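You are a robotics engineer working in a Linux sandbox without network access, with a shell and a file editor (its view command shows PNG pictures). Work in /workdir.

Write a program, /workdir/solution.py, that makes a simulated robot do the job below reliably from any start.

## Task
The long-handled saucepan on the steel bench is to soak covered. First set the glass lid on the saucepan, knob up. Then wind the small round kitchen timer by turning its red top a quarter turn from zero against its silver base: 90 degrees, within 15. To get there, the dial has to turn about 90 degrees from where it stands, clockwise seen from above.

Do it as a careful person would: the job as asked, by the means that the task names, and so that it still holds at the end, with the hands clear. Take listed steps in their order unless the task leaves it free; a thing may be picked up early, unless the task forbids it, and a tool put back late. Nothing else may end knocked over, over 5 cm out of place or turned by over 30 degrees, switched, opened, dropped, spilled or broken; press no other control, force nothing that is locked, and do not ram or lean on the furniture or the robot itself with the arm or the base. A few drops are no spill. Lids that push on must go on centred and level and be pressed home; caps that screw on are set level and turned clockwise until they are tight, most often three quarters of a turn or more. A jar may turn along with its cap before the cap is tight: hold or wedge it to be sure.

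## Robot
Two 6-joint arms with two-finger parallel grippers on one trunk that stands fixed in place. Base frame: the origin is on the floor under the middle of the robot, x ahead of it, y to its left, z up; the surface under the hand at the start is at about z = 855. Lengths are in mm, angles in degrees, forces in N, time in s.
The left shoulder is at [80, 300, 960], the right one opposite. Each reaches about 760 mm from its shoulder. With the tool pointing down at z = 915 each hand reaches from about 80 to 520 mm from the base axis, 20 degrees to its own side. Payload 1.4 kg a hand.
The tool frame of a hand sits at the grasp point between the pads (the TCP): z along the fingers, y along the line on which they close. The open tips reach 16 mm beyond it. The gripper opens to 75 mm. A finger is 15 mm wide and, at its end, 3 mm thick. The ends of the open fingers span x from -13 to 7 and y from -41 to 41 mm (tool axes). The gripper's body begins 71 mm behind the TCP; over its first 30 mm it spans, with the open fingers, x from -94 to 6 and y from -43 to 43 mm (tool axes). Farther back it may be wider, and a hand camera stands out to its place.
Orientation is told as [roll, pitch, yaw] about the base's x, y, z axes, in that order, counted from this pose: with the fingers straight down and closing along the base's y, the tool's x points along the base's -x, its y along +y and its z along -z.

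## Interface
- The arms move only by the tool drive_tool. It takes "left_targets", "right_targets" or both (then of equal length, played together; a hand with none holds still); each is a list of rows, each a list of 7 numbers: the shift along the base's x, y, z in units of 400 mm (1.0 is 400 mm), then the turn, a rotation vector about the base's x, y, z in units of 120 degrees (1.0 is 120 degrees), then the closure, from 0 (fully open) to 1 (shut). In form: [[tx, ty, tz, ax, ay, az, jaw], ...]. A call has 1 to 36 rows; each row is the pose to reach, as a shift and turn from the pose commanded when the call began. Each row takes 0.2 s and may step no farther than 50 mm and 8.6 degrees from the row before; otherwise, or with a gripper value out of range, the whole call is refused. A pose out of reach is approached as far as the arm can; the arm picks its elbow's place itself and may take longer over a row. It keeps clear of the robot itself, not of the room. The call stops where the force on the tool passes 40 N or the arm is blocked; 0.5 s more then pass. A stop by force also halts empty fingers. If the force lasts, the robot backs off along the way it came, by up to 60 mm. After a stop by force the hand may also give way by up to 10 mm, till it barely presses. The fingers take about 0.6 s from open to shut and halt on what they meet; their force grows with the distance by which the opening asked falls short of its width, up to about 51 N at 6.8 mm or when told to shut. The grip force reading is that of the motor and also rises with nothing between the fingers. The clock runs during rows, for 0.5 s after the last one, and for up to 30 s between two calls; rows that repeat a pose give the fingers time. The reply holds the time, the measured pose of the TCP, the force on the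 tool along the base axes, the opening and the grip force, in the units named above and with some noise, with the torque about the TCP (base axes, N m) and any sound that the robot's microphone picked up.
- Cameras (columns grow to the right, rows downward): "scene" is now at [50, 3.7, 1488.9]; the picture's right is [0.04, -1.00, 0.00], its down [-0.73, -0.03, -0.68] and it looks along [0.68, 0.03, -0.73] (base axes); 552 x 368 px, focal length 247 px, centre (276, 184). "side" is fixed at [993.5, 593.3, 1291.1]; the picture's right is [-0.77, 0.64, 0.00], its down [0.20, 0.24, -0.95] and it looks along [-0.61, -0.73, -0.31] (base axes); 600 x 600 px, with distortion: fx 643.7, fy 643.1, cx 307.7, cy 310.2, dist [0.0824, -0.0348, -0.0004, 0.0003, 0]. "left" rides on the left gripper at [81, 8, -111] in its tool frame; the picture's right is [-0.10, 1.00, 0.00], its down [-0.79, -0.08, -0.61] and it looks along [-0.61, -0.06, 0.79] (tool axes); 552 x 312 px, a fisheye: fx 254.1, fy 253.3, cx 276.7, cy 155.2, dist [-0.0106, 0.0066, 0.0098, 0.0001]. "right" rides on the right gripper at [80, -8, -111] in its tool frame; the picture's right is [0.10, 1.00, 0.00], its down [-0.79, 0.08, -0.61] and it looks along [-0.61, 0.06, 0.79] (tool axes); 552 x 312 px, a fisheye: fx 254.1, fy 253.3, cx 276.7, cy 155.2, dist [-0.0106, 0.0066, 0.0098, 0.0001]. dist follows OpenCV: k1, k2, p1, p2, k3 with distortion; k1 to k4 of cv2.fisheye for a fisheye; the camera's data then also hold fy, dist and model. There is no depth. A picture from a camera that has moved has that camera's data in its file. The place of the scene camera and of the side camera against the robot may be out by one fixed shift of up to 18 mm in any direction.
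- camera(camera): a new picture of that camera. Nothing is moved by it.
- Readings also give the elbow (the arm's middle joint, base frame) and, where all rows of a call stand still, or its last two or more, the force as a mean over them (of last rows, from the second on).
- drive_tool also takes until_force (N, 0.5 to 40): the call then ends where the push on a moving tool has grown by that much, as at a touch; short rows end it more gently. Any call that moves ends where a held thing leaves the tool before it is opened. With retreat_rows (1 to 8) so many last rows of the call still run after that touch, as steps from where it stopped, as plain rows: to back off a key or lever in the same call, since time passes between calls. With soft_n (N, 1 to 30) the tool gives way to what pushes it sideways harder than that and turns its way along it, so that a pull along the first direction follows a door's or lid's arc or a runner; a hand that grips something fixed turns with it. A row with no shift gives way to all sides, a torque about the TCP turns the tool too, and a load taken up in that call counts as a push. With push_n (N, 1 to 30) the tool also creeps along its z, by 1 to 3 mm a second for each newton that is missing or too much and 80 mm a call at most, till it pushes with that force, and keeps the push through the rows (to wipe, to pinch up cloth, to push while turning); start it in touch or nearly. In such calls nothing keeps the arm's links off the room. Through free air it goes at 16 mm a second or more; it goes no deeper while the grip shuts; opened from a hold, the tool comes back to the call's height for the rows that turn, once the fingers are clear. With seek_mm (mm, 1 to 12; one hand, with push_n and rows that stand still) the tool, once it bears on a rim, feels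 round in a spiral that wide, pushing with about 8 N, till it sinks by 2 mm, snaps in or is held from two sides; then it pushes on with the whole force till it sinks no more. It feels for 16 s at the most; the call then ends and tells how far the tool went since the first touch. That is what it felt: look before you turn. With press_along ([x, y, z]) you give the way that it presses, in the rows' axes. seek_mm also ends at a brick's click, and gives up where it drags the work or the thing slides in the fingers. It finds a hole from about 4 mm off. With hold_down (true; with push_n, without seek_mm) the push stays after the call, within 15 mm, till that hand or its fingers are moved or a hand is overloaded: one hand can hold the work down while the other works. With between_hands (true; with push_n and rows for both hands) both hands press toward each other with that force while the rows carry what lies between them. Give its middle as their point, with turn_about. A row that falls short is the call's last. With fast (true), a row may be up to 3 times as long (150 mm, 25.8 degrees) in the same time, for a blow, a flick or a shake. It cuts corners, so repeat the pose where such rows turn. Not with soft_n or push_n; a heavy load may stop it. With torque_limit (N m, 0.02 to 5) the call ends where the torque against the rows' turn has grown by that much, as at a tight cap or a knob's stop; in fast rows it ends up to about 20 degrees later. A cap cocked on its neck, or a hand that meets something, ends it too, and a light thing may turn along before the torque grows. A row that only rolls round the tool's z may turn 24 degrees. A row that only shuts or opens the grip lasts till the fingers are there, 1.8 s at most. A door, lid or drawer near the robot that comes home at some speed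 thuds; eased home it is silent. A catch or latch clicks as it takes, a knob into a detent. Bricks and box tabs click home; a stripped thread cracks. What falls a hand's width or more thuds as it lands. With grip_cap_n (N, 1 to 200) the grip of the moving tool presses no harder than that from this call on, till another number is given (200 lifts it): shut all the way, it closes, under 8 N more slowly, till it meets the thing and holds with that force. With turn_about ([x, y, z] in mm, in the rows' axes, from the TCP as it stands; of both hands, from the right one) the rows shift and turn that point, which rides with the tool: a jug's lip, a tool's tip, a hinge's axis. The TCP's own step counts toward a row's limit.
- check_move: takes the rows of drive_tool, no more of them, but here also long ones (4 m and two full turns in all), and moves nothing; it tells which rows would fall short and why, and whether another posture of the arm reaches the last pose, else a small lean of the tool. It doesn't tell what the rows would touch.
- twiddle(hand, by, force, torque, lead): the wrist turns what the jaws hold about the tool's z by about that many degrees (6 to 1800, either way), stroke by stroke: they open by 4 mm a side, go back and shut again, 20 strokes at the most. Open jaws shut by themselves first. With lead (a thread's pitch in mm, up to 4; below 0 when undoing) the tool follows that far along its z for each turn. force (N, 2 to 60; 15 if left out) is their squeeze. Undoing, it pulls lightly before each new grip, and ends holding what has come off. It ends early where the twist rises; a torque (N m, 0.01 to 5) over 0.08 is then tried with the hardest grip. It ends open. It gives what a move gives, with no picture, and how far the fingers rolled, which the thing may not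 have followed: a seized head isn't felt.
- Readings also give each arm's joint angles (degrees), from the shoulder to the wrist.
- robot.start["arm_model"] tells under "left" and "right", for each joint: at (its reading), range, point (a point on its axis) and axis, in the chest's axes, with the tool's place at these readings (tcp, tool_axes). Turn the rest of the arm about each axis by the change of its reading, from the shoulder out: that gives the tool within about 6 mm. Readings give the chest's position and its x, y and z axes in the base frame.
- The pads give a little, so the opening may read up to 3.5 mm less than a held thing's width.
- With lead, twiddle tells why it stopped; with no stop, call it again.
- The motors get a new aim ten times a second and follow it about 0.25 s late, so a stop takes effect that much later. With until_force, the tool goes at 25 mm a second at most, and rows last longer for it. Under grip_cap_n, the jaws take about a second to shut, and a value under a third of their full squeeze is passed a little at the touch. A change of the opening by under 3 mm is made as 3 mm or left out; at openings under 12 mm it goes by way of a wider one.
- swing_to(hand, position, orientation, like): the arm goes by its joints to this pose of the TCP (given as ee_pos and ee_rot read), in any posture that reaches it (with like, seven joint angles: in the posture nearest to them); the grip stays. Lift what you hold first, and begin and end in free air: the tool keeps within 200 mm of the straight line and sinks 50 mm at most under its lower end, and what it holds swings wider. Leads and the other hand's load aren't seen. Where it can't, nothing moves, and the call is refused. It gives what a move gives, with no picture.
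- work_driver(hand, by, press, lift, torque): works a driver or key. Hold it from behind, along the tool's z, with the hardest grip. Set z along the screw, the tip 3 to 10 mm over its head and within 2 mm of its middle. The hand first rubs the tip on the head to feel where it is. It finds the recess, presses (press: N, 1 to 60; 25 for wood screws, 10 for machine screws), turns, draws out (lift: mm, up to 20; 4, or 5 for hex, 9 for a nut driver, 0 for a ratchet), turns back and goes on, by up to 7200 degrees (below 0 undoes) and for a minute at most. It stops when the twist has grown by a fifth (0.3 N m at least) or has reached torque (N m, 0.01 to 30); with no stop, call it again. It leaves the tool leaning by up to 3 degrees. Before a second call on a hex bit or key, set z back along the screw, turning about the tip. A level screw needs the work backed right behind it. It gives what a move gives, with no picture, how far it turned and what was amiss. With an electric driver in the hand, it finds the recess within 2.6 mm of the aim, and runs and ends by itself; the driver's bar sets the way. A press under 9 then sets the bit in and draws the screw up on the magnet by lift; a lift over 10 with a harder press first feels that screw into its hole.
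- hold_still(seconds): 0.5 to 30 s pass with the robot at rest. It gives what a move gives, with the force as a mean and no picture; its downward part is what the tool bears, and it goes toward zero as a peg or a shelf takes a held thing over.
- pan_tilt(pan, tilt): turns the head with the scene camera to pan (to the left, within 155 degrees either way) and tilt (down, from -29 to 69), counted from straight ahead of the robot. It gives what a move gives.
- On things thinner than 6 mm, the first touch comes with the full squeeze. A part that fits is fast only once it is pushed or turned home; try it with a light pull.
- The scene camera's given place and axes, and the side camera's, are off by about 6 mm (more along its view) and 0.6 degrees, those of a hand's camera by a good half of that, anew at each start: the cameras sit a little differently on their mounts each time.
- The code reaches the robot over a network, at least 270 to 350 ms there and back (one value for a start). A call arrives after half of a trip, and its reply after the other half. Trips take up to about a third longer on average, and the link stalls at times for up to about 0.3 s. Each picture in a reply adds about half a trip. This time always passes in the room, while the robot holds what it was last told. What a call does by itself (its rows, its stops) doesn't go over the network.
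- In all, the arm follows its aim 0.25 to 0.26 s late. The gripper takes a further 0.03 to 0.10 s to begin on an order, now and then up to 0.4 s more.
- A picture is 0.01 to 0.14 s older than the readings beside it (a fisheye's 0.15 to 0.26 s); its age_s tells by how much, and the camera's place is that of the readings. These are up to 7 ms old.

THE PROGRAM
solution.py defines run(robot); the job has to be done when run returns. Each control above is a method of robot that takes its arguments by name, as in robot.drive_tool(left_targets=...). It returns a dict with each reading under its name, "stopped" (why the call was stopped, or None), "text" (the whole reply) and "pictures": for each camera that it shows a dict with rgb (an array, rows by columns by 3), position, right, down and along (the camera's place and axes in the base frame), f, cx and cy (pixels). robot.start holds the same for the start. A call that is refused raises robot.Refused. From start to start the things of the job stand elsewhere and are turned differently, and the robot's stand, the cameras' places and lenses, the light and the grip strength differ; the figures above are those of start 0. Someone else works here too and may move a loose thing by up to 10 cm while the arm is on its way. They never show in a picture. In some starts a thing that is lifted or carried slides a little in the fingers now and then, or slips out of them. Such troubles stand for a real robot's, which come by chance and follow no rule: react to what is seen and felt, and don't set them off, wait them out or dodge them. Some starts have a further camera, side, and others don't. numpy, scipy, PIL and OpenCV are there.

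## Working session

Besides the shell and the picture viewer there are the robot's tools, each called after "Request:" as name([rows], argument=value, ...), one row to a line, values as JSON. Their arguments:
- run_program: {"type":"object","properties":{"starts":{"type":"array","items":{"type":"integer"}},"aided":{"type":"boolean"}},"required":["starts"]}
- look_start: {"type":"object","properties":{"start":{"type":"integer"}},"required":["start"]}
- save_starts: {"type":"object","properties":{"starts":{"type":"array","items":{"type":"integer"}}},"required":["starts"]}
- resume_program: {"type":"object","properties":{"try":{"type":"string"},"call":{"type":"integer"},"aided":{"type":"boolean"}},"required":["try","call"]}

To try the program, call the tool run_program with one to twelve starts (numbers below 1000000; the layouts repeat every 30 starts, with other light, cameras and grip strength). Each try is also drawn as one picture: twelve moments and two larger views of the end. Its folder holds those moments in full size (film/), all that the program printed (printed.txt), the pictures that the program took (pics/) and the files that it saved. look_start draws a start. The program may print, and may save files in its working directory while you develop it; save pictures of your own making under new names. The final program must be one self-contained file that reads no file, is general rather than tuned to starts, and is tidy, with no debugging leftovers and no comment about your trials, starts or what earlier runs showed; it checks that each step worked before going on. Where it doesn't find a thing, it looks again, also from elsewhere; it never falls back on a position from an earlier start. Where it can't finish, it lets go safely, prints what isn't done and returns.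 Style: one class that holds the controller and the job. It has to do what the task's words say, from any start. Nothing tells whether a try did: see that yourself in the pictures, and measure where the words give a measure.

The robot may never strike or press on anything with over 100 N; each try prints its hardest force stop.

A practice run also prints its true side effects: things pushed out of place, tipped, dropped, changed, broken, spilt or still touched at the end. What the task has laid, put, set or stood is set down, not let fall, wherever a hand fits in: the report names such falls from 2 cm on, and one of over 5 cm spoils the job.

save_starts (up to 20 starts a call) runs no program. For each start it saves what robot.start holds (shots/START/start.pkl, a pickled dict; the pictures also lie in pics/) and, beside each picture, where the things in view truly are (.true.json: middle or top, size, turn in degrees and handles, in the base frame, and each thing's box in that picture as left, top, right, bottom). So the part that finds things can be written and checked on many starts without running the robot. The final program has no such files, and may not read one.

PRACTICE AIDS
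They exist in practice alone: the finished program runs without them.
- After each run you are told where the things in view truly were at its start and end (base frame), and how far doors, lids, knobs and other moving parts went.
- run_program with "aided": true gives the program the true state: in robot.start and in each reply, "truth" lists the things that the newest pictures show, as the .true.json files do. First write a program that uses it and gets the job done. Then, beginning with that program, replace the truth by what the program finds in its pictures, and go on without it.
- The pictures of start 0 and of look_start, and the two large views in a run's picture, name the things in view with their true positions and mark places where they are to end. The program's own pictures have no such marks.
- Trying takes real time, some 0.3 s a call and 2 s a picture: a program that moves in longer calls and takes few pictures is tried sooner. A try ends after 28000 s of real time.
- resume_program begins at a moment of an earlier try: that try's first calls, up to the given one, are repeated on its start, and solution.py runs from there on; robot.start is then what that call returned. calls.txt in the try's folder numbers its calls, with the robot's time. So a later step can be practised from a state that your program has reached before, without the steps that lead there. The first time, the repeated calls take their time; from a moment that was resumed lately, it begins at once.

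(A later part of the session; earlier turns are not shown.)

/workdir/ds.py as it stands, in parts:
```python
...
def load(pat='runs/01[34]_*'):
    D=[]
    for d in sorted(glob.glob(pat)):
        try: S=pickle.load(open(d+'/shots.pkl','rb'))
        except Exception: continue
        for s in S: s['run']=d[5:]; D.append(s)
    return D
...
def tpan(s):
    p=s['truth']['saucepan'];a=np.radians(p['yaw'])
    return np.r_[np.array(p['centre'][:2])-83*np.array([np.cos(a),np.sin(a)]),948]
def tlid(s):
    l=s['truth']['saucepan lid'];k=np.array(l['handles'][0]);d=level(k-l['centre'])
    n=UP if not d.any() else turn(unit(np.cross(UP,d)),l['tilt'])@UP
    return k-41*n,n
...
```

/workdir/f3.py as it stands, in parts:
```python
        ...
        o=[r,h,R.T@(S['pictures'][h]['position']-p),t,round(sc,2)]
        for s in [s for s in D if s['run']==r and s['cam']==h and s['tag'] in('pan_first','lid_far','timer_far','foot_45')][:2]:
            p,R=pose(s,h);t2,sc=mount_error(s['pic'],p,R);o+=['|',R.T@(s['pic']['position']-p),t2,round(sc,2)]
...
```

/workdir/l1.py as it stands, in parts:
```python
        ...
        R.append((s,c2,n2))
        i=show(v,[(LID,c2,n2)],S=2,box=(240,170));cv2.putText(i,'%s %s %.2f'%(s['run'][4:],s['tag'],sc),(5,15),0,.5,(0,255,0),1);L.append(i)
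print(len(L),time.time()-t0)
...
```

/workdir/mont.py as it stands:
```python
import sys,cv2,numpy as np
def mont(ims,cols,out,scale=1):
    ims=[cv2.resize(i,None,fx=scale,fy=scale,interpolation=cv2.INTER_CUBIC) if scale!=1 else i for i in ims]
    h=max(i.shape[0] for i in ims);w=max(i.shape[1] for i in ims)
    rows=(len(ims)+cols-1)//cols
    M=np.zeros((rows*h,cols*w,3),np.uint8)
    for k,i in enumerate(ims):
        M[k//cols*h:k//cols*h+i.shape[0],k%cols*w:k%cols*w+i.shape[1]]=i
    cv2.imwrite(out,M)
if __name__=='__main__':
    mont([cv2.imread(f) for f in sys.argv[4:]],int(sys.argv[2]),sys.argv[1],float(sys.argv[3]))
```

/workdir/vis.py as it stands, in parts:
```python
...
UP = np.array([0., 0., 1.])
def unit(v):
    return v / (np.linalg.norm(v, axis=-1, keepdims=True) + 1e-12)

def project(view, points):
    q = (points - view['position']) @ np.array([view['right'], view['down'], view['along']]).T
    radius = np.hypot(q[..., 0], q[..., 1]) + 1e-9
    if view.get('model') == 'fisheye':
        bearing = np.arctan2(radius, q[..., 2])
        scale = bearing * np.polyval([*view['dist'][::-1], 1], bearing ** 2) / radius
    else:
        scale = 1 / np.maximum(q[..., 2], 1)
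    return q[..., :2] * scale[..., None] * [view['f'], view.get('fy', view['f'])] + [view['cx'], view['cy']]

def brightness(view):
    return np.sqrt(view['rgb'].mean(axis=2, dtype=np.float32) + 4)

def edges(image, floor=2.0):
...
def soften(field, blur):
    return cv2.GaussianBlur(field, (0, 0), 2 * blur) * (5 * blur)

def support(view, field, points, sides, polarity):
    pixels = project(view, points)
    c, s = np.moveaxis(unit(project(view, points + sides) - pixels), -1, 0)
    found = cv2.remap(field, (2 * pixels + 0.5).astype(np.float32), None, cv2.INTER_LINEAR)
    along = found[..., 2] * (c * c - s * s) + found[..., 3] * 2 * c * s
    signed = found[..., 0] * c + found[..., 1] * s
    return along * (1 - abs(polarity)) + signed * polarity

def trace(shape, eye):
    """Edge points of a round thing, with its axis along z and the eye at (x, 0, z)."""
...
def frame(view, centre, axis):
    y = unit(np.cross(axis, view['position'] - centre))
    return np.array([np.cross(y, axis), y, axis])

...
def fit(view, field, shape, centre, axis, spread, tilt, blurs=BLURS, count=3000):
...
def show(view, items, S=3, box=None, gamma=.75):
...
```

View /workdir/v/a.png

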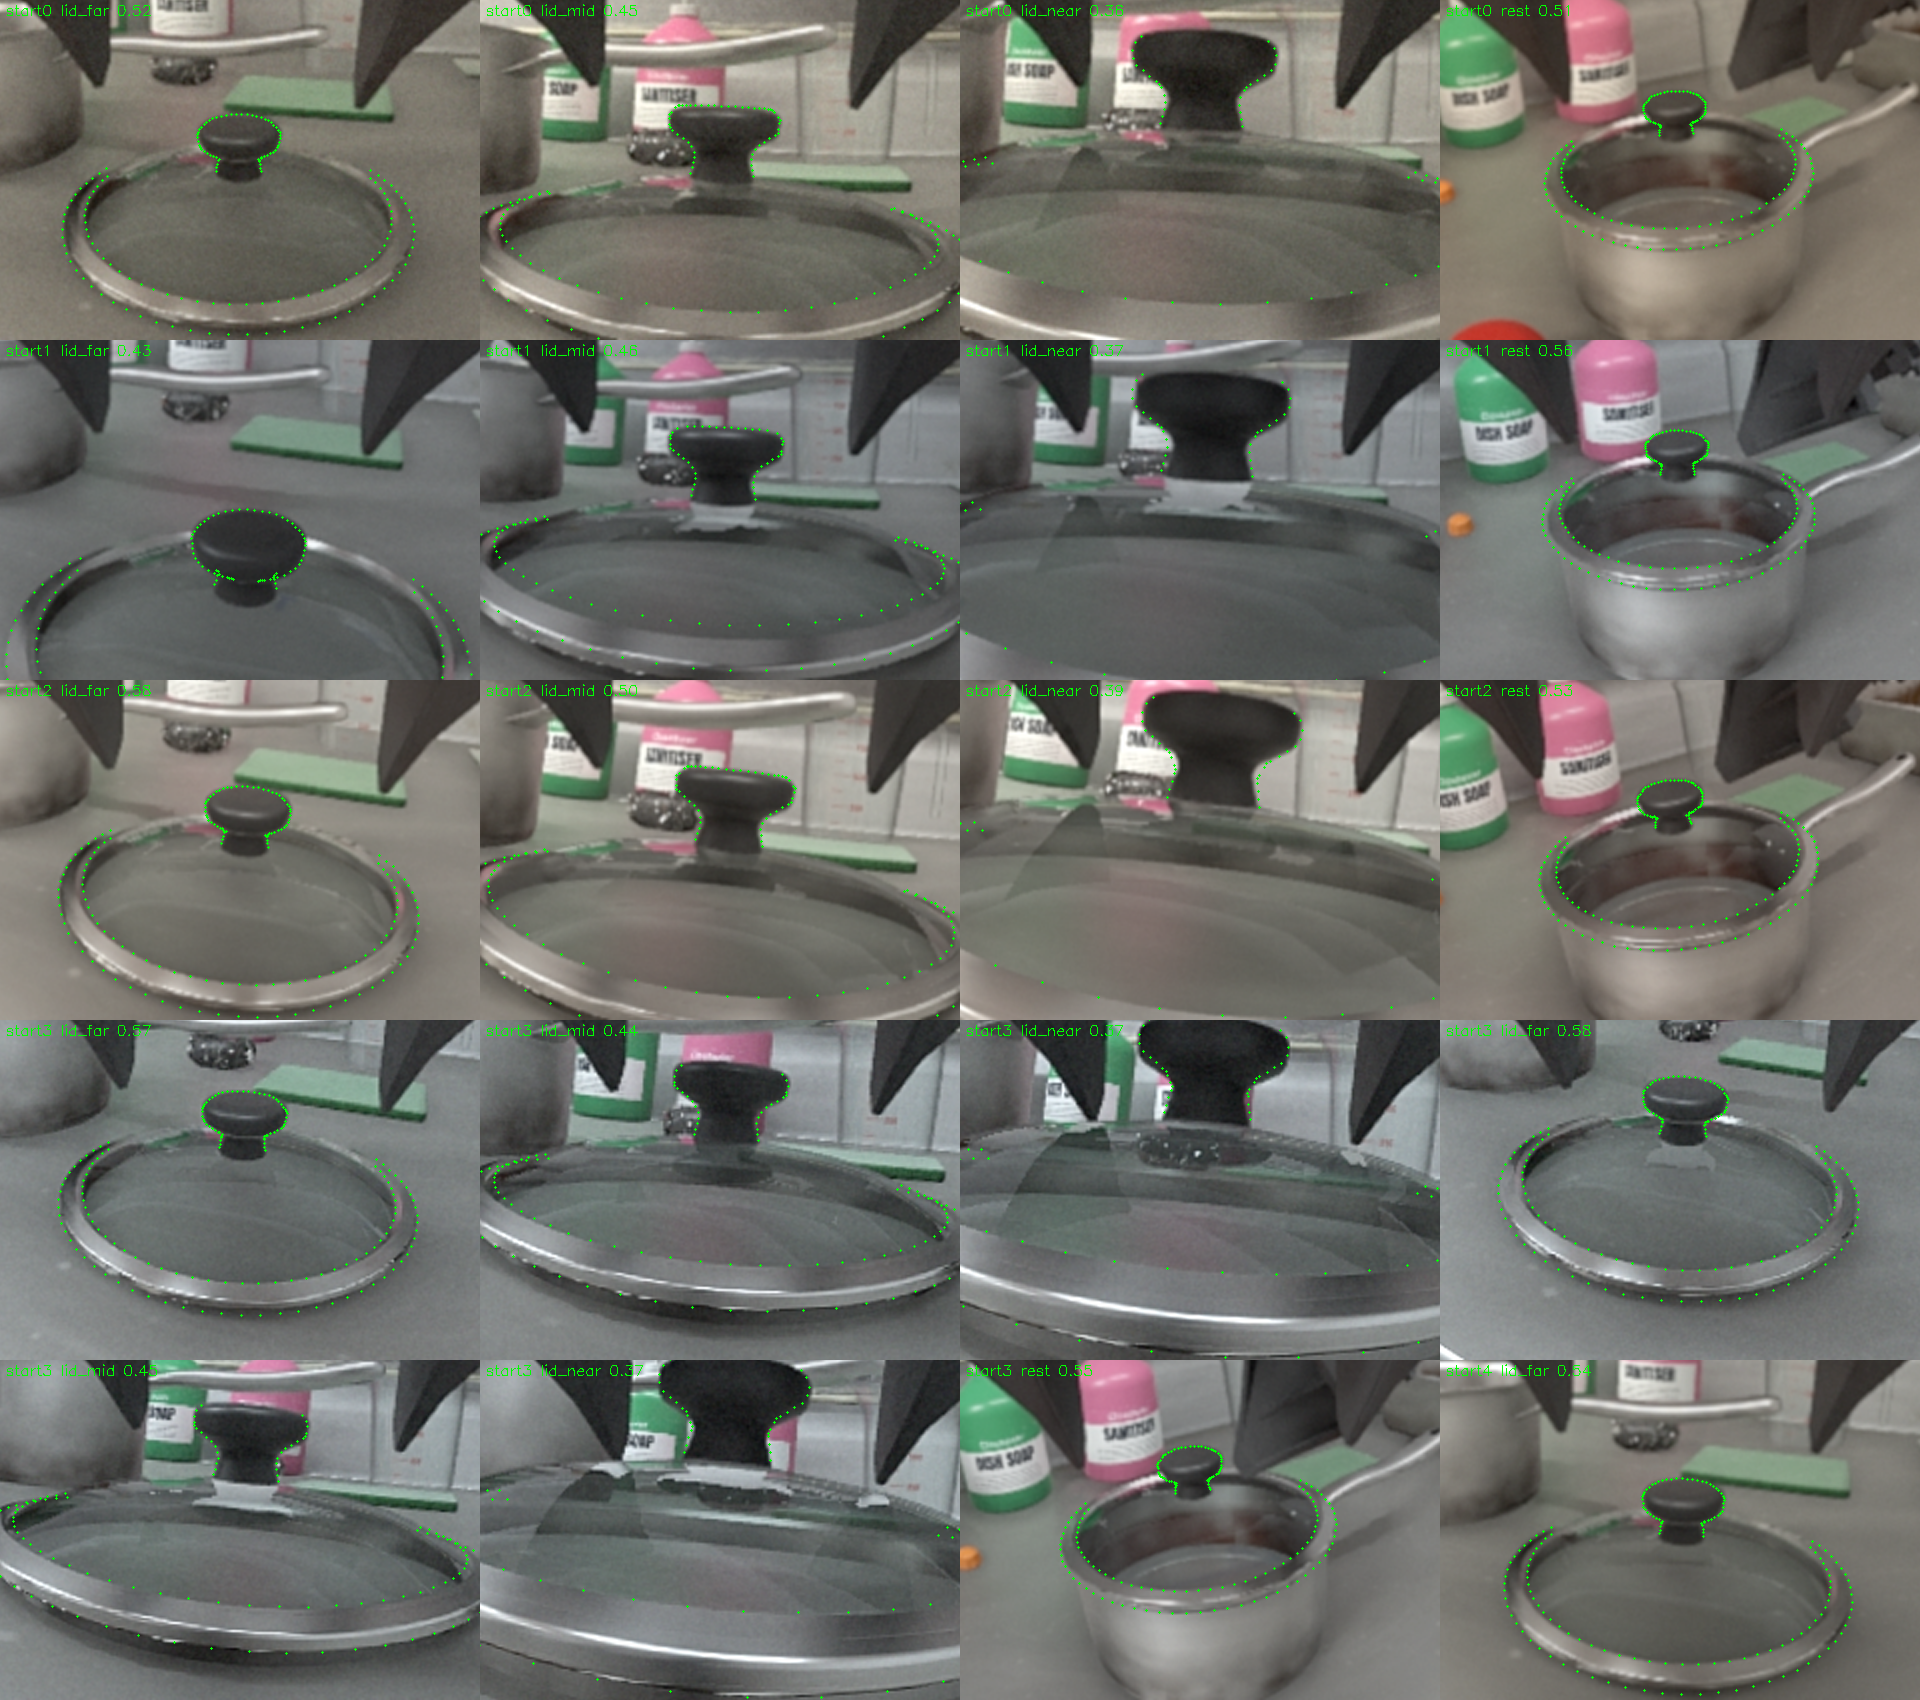

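```bash
cd /workdir; cat > hough.py <<'E'
from vis import *
from mont import mont
def hough(items,rs,zs,sectors,chan=brightness,blur=.8,out='v/a.png',S=12,floor=2.):
    acc=np.zeros((len(sectors),2,len(zs),len(rs)))
    Rr,Zz=np.meshgrid(rs,zs)
    for v,c,n in items:
        f=soften(edges(chan(v),floor),blur);ax=frame(v,c,n);eye=ax@(v['position']-c)
        for k,(a,b) in enumerate(sectors):
            ph=np.radians(np.r_[np.linspace(a,b,10),-np.linspace(a,b,10)])
            P=np.stack([Rr[...,None]*np.cos(ph),Rr[...,None]*np.sin(ph),Zz[...,None]+0*ph],-1).reshape(-1,len(ph),3)
            T=np.c_[-np.sin(ph),np.cos(ph),0*ph];Sd=unit(np.cross(T,eye-P))
            for j,pol in enumerate((0,1)):
                acc[k,j]+=support(v,f,P@ax+c,Sd@ax,pol).mean(1).reshape(Rr.shape)/len(items)
    L=[]
    for j in(0,1):
        for k in range(len(sectors)):
            a=acc[k,j][::-1];i=np.dstack([np.clip(-a,0,1),np.clip(abs(a),0,1)*.6,np.clip(a,0,1)])
            i=cv2.resize((np.clip(i*1.3,0,1)*255).astype('uint8'),None,fx=S,fy=S,interpolation=cv2.INTER_NEAREST)
            for q,r in enumerate(rs):
                if r%5==0: cv2.line(i,(q*S+S//2,0),(q*S+S//2,i.shape[0]),(70,70,70),1);cv2.putText(i,'%d'%r,(q*S,i.shape[0]-4),0,.4,(0,255,0),1)
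            for q,z in enumerate(zs[::-1]):
                if z%5==0: cv2.line(i,(0,q*S+S//2),(i.shape[1],q*S+S//2),(70,70,70),1);cv2.putText(i,'%d'%z,(0,q*S+S),0,.4,(0,255,0),1)
            cv2.putText(i,'%s %s max %.2f min %.2f'%(sectors[k],['unsigned','signed'][j],a.max(),a.min()),(30,14),0,.45,(255,255,255),1);L.append(i)
    mont(L,len(sectors),out);return acc
E
python3 - <<'E'
import pickle,numpy as np
from hough import *
R=pickle.load(open('v/lidfits.pkl','rb'))
import cv2
ims=[]
for tags in [('lid_far',),('lid_mid',),('rest',)]:
    hough([(s['pic'],c,n) for s,c,n in R if s['tag'] in tags],np.arange(68,96,.5),np.arange(-14,12,.5),[(0,35),(35,70),(70,105),(105,135),(135,165)],S=6,out='v/t.png');ims.append(cv2.imread('v/t.png'))
cv2.imwrite('v/a.png',np.vstack(ims))
E
```

```text
(no output)
```

View /workdir/v/a.png

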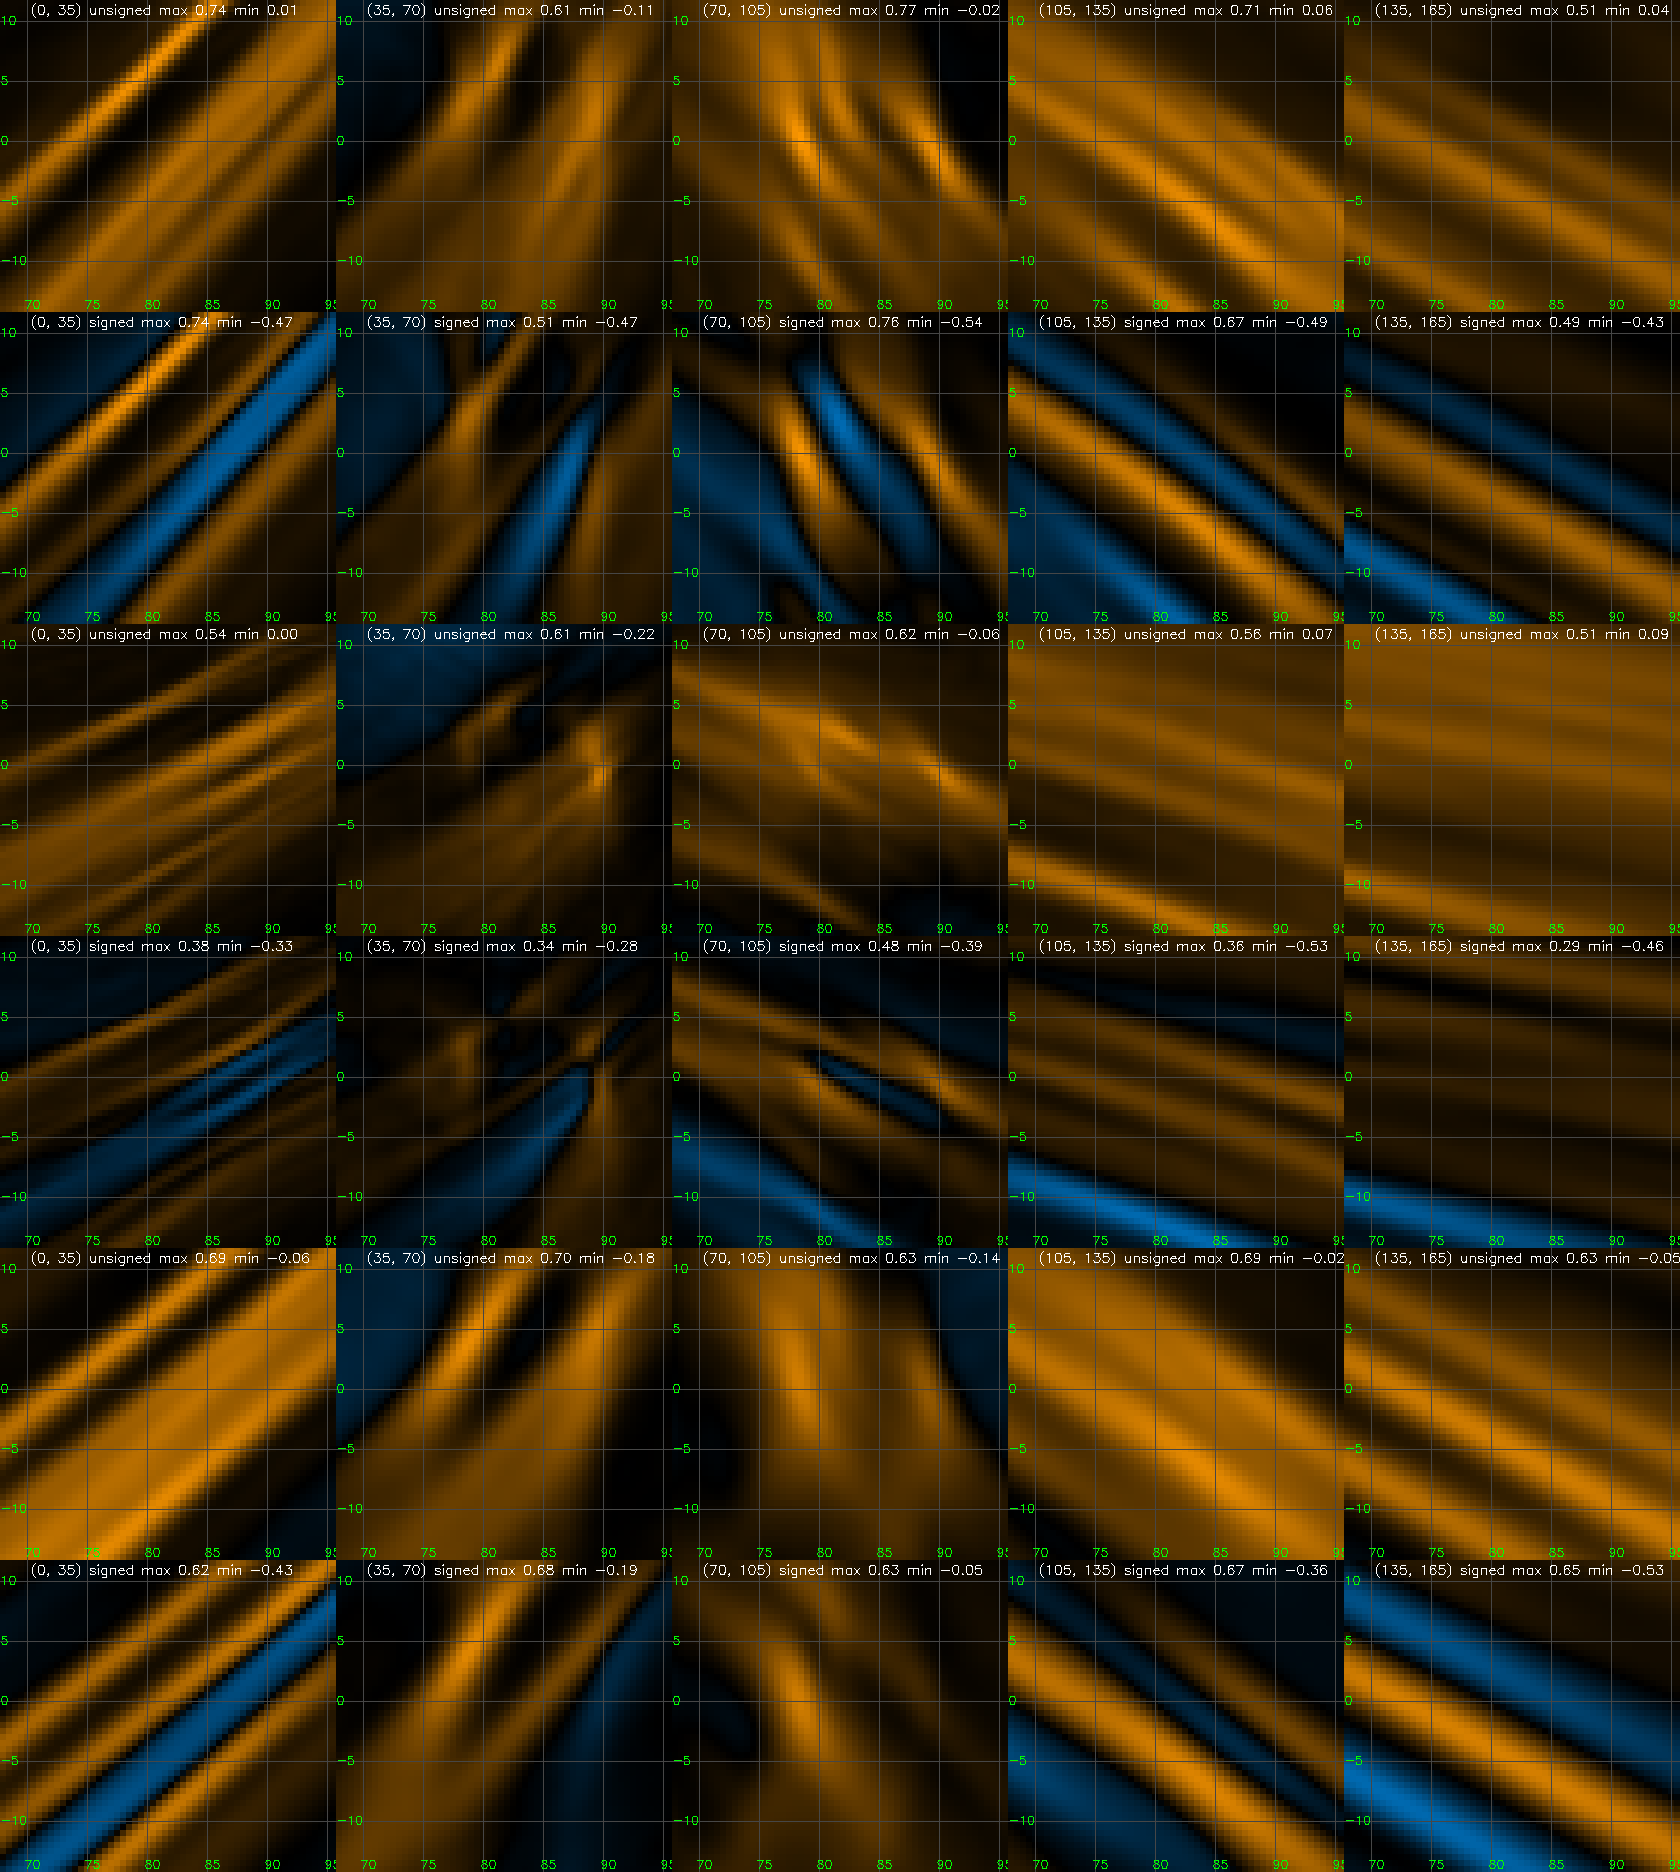

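```bash
cd /workdir; cat > p1.py <<'E'
from ds import *
from vis import *
from hough import hough
np.set_printoptions(precision=1,suppress=True,linewidth=200)
D=pickle.load(open('v/D.pkl','rb'))
PAN=[((89,0,0,180),0,1),([(85,-75),(85,-10)],0,.5)]
L=[];R=[]
for s in D:
    if s['tag'] in('pan_first',):
        c,n=tpan(s),UP;v=s['pic']
        c2,n2,sc=fit(v,edges(brightness(v)),PAN,c,n,14,4)
        R.append((s,c2,n2));print(s['run'],c2-c,np.degrees(n2[:2]),round(sc,2))
        i=show(v,[(PAN,c2,n2)],S=2,box=(240,170));cv2.putText(i,'%s %s %.2f'%(s['run'][4:],s['tag'],sc),(5,15),0,.5,(0,255,0),1);L.append(i)
mont(L[:20],4,'v/a.png')
pickle.dump(R,open('v/panfits.pkl','wb'))
hough([(s['pic'],c,n) for s,c,n in R],np.arange(68,96,.5),np.arange(-100,12,.5),[(0,35),(35,70),(70,105),(105,140),(140,180)],S=4,out='v/b.png')
E
python3 p1.py
```

```text
013_start0 [ 23.4 -18.1  -9. ] [-0.7 -0.5] 0.72
013_start1 [ 6.  -4.8 -0.3] [-0.8 -1.5] 0.71
013_start2 [  9.5 -10.4  -3.1] [-1.4  2.8] 0.64
013_start3 [ 1.8 -8.4 -0.1] [0.6 1.7] 0.77
013_start3 [ 10.3 -11.1  -7.9] [-1.7 -0.1] 0.63
013_start4 [ 4.9 -0.6 -0.8] [1.3 3.4] 0.77
013_start5 [ 11.    1.8 -19.5] [0.2 0.1] 0.61
013_start5 [  2.2   4.9 -11.8] [2.5 1.6] 0.74
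014_start11 [ 22.4 -20.4   1.9] [-3.  1.] 0.77
014_start11 [ 0.7  8.8 16.3] [-2.2 -3. ] 0.54
014_start12 [ -0.4   1.6 -16.7] [ 3.1 -0.3] 0.76
014_start14 [ -1.1   7.  -25.8] [ 3.1 -0.5] 0.69
014_start14 [-18.3   5.  -14.2] [9.  2.3] 0.58
014_start14 [-13.3  -2.9 -20.1] [9.9 3.2] 0.59
014_start15 [  3.7   5.7 -24.5] [3.2 0. ] 0.63
014_start17 [ 20.1 -16.6 -13.5] [-0.2  0.6] 0.67
014_start20 [ 4.2 -8.3  6. ] [-0.3  2.4] 0.76
014_start25 [  5.1  10.1 -21.4] [ 2.8 -1. ] 0.65
014_start26 [ 22.1 -16.   -6.4] [-0.9  1.9] 0.79
014_start26 [ 6.3  8.8 23.3] [-2.4 -2.2] 0.53
014_start6 [ 4.8 -8.1  4.1] [-1.2  0.1] 0.72
014_start9 [ 3.5 -3.9 -9.3] [ 0.9 -0.6] 0.77
```

View /workdir/v/a.png

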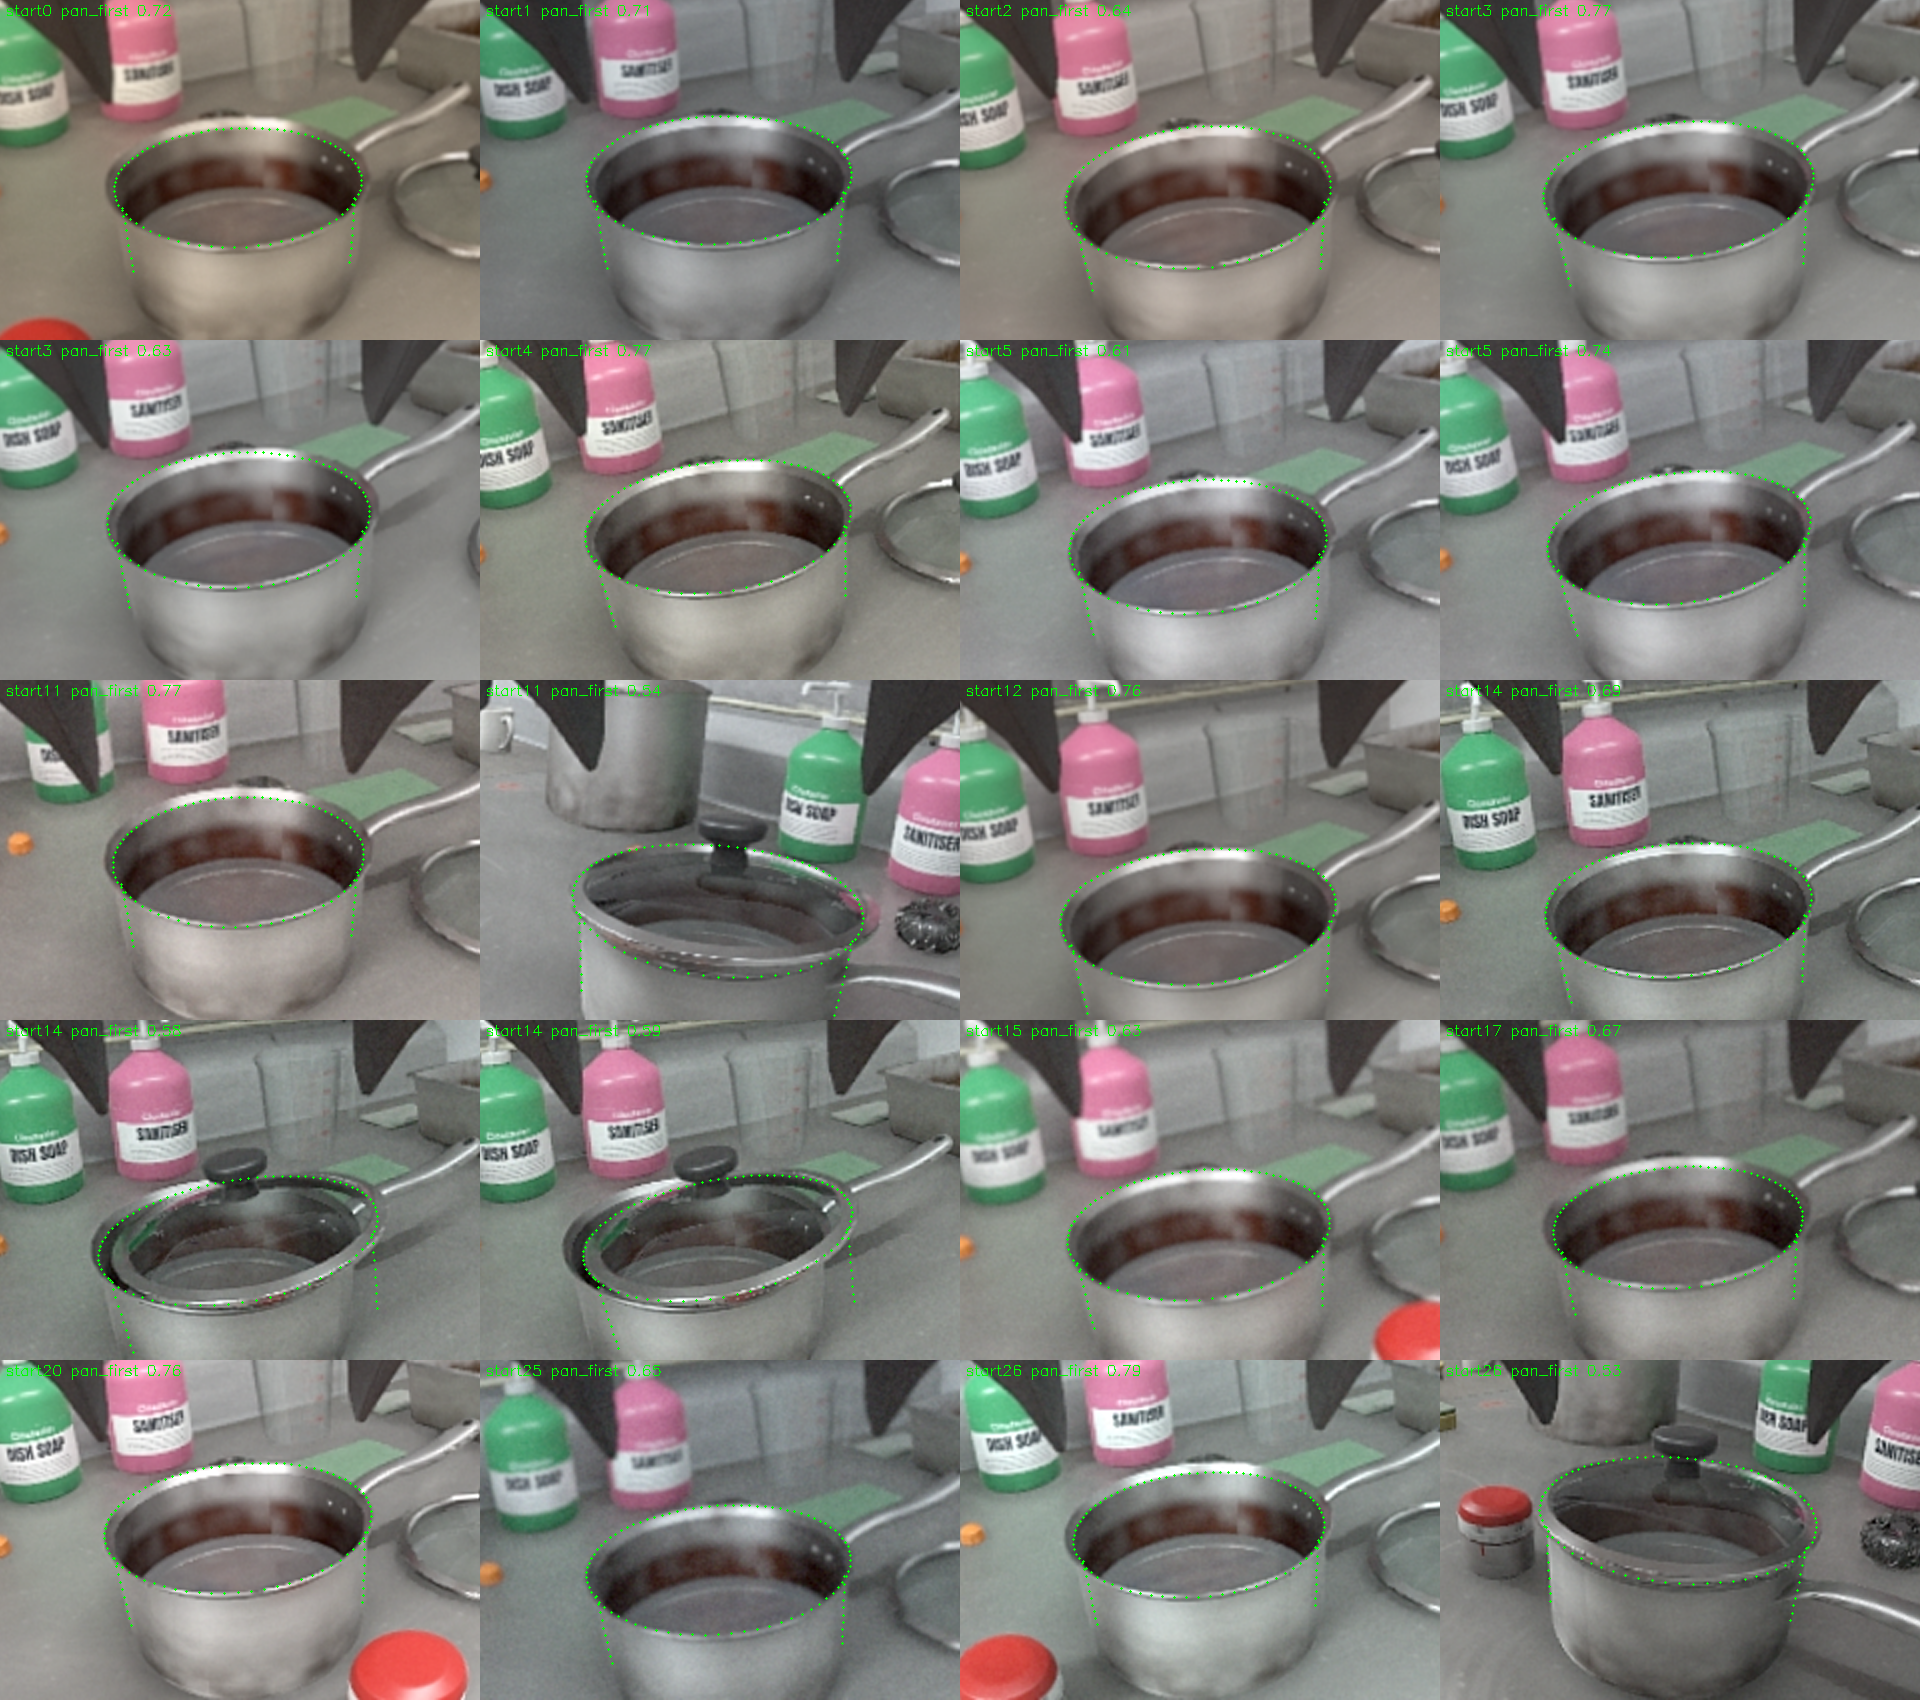

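View /workdir/v/b.png

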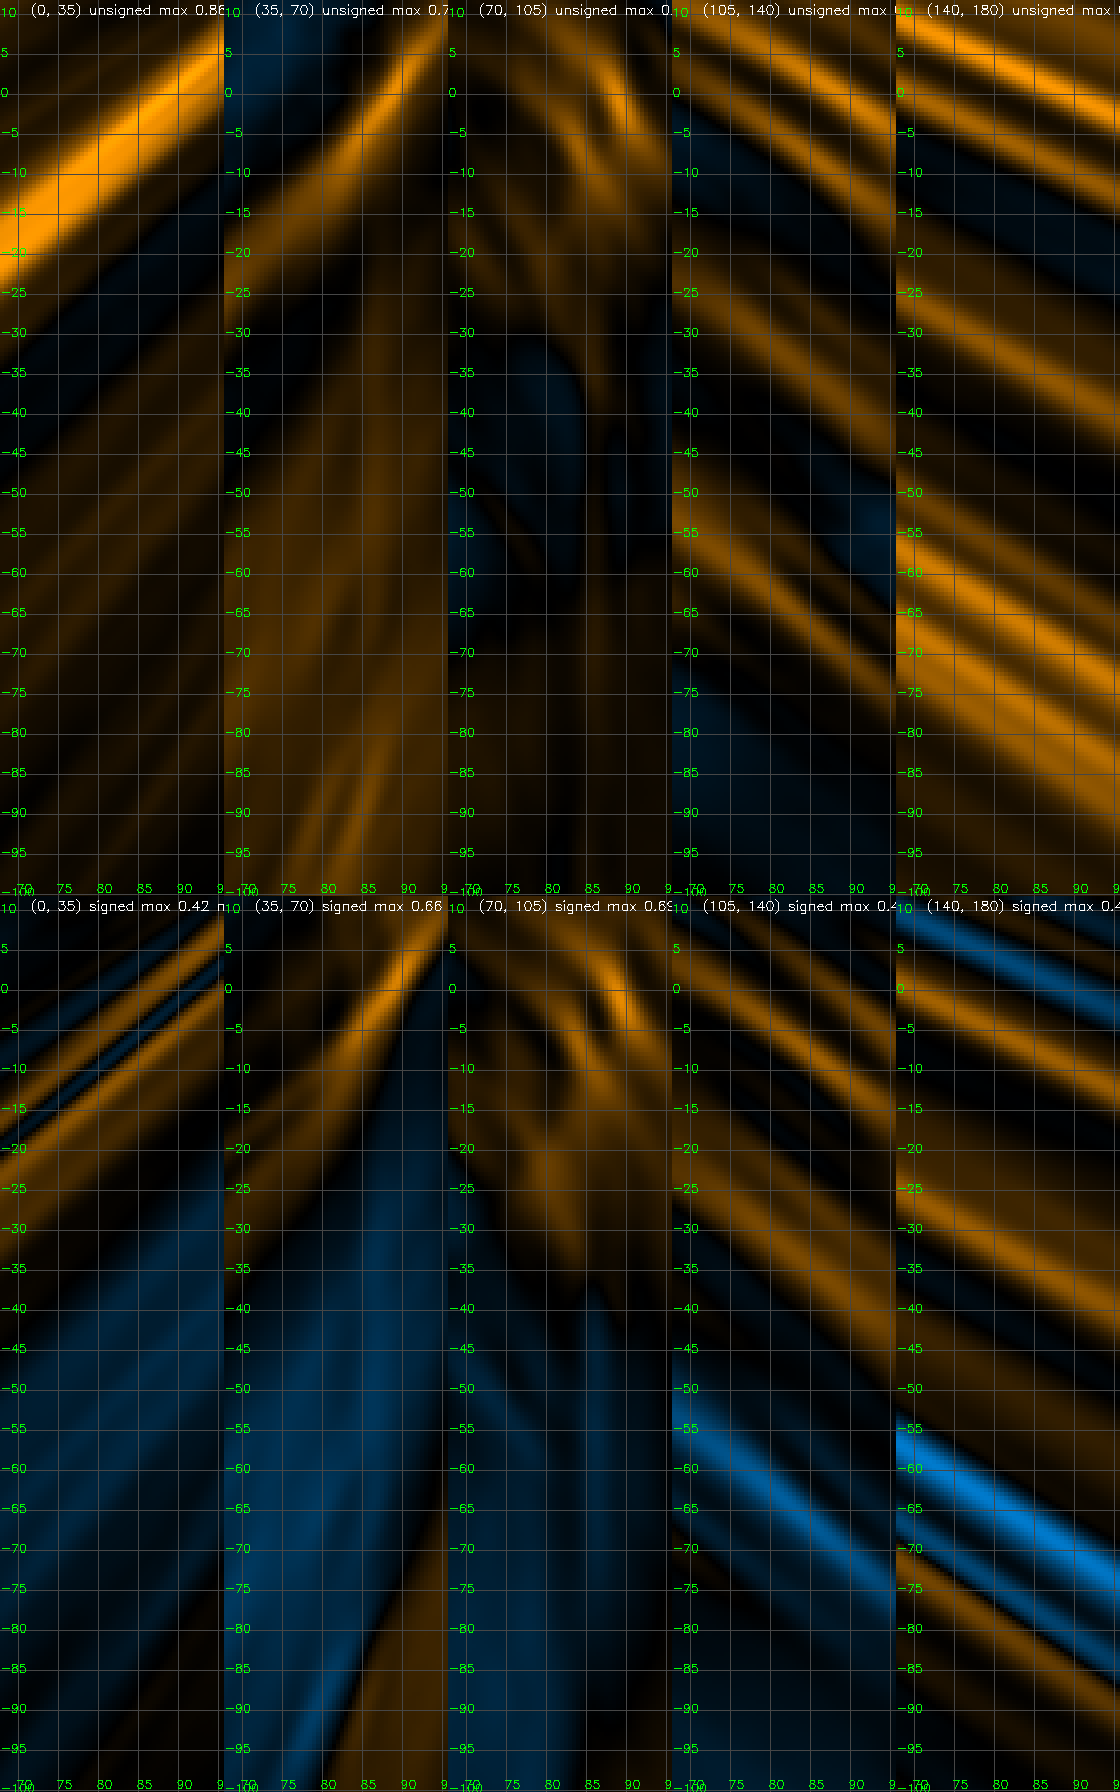

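```bash
cd /workdir; cat > refine.py <<'E'
from ds import *
from vis import *
import copy
np.set_printoptions(precision=1,suppress=True,linewidth=200)
def parts_support(shape,items,F):
    """mean unsigned / signed support of a shape"""
    u=[]
    for (v,c,n),f in zip(items,F):
        ax=frame(v,c,n)
        try: P,S,pol,w=trace(shape,ax@(v['position']-c))
        except ValueError: continue
        u.append([support(v,f,(P@ax+c)[None],S@ax,p)[0]@w for p in (pol,0,1)])
    return np.mean(u,0)
def crop(v,c,rad):
    v=dict(v);m=project(v,c+rad*np.array([[1,0,0],[-1,0,0],[0,1,0],[0,-1,0],[0,0,1],[0,0,-1],[.7,.7,0],[-.7,.7,0],[.7,-.7,0],[-.7,-.7,0]]))
    return np.clip(m.min(0)-10,0,None).astype(int),np.clip(m.max(0)+10,0,None).astype(int)
def prep(items,chan,rad,floor=2.):
    out=[];E=[]
    for v,c,n in items:
        a,b=crop(v,c,rad);e=edges(chan(v),floor)[2*a[1]:2*b[1],2*a[0]:2*b[0]].copy()
        v=dict(v);v['cx']-=a[0];v['cy']-=a[1];v['rgb']=v['rgb'][a[1]:b[1],a[0]:b[0]]
        out.append((v,c,n));E.append(e)
    return out,E
def refine(shape,items,E,rounds=3,fixed=(),blur=.9,first=(6,3)):
    shape=[[np.array(p,float),a,b] for p,a,b in shape]
    F=[soften(e,blur) for e in E]
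    for it in range(rounds):
        new=[];sc=[]
        for (v,c,n),e in zip(items,E):
            c,n,s=fit(v,e,shape,c,n,*(first if it==0 else (2,1)),blurs=(2,2,1.5,1.5,1,1,.8,.8,.8),count=1500);new.append((v,c,n));sc.append(s)
        items=new;print('round',it,'score %.3f min %.3f'%(np.mean(sc),np.min(sc)))
        for k,part in enumerate(shape):
            p=part[0];idx=[(0,),(1,)] if p.ndim==1 else [(i,j) for i in range(len(p)) for j in (0,1) if p[i,0]>0 or j]
            best=parts_support([part],items,F)[0]
            for step in(1,.5,.25):
                for _ in range(2):
                    for ix in idx:
                        if (k,*ix) in fixed: continue
                        for d in(step,-step):
                            p[ix]+=d;s=parts_support([part],items,F)[0]
                            if s>best+(2e-3 if p.ndim>1 else 0):best=s;break
                            p[ix]-=d
    for part in shape: print(part[0].tolist(),part[1:],parts_support([part],items,F).round(2).tolist())
    return shape,items
E
cat > p2.py <<'E'
from refine import *
R=pickle.load(open('v/panfits.pkl','rb'))
D=pickle.load(open('v/D.pkl','rb'))
PAN=[((89,0,0,35),0,1),((89,0,35,135),.5,1),((89,0,135,180),-.5,1),((83.5,-6.5,80,180),.6,1),((82,-64,120,180),-.7,1),([(85.5,-75),(85.5,-12)],-.3,.7),((80,-91,30,70),0,.5)]
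S=[s for s in D if s['tag'] in('pan_first','pan_before') and tlid(s)[0][1]<tpan(s)[1]-100]
items=[]
for s in S:
    v=s['pic'];c,n,sc=fit(v,edges(brightness(v)),PAN,tpan(s),UP,14,4);items.append((v,c,n))
items,E=prep(items,brightness,115)
shape,items=refine(PAN,items,E,fixed={(0,0),(0,1),(1,0)},first=(3,1))
for s,(v,c,n) in zip(S,items): print(s['run'],s['tag'],c-tpan(s),np.degrees(n[:2]))
mont([show(v,[(shape,c,n)],S=2.3) for v,c,n in items[::2][:16]],4,'v/a.png')
from hough import hough
hough(items,np.arange(68,96,.5),np.arange(-100,12,.5),[(0,35),(35,70),(70,105),(105,140),(140,180)],S=4,out='v/b.png')
E
time python3 p2.py
```

```text
round 0 score 0.756 min 0.686
round 1 score 0.770 min 0.698
round 2 score 0.775 min 0.706
[89.0, 0.0, 0.0, 35.0] [0, 1] [0.98, 0.98, 0.9]
[89.0, -0.5, 35.0, 135.0] [0.5, 1] [0.69, 0.71, 0.67]
[89.75, 0.0, 135.0, 180.0] [-0.5, 1] [0.85, 0.85, -0.85]
[83.75, -6.5, 80.0, 180.0] [0.6, 1] [0.91, 0.87, 0.93]
[82.5, -64.25, 120.0, 180.0] [-0.7, 1] [0.93, 0.91, -0.94]
[[85.75, -71.0], [86.0, -20.5]] [-0.3, 0.7] [0.5, 0.49, -0.54]
[79.25, -89.25, 30.0, 70.0] [0, 0.5] [0.24, 0.24, -0.3]
013_start0 pan_first [ 8.1 -8.9  6.4] [-1.5  0.1]
013_start0 pan_before [ 8.4 -8.8  6.2] [-1.6  0.1]
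013_start1 pan_first [ 5.8 -4.7 -0.2] [-0.6 -1.5]
013_start1 pan_before [ 6.1 -4.5 -0.1] [-0.7 -1.5]
013_start2 pan_first [ 2.6 -8.6  2.5] [0.7 2.7]
013_start2 pan_before [ 2.3 -8.   2.5] [0.7 2.7]
013_start3 pan_first [ 0.9 -8.5  0.3] [0.9 1.7]
013_start3 pan_first [ 0.5 -8.3  0.5] [0.9 1.7]
013_start3 pan_before [ 0.6 -8.   0.5] [1.  1.7]
013_start4 pan_first [ 4.3 -0.6 -0.4] [1.6 3.3]
013_start4 pan_before [ 4.6 -0.5 -0.7] [1.5 3.3]
013_start5 pan_first [  1.8   4.  -11.5] [2.8 1.9]
013_start5 pan_first [  1.6   4.9 -11.6] [2.7 1.8]
013_start5 pan_before [  1.1   5.1 -11.3] [2.8 1.7]
014_start11 pan_first [  5.9 -14.   17.7] [-2.9  0.9]
014_start11 pan_before [  5.9 -13.4  17.7] [-2.9  1. ]
014_start12 pan_first [ -0.7   1.6 -16.4] [ 3.3 -0.3]
014_start12 pan_before [ -0.3   2.  -16.4] [ 3.2 -0.3]
014_start14 pan_first [ -3.7   7.2 -23.4] [ 4.1 -1.1]
014_start14 pan_before [ -3.5   7.7 -23.1] [ 4.2 -1. ]
014_start15 pan_first [ -0.1   6.5 -22.1] [ 4.1 -0.1]
014_start15 pan_before [  0.6   6.6 -22.5] [4.2 0.1]
014_start17 pan_first [ 3.8 -7.3  3.3] [-0.1  0.6]
014_start17 pan_before [ 4.1 -7.4  3.2] [-0.1  0.7]
014_start20 pan_first [ 4.1 -8.3  6.2] [-0.   2.6]
014_start20 pan_before [ 3.5 -7.9  6.4] [-0.   2.6]
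014_start25 pan_first [  4.   10.3 -20.9] [ 3.3 -1. ]
014_start25 pan_before [  3.2  10.9 -20.4] [ 3.3 -1.1]
014_start26 pan_first [ 5.6 -8.6  9.5] [-0.8  2.2]
014_start26 pan_before [ 5.5 -8.5  9.6] [-0.9  2.1]
014_start6 pan_first [ 4.3 -7.9  4.4] [-0.8  0.3]
014_start6 pan_before [ 3.5 -7.6  4.4] [-0.7  0.1]
014_start9 pan_first [ 2.1 -3.7 -8.7] [ 1.3 -0.5]
014_start9 pan_before [ 2.1 -3.5 -8.8] [ 1.3 -0.6]
real	1m13.004s
user	1m3.953s
sys	0m4.154s
```

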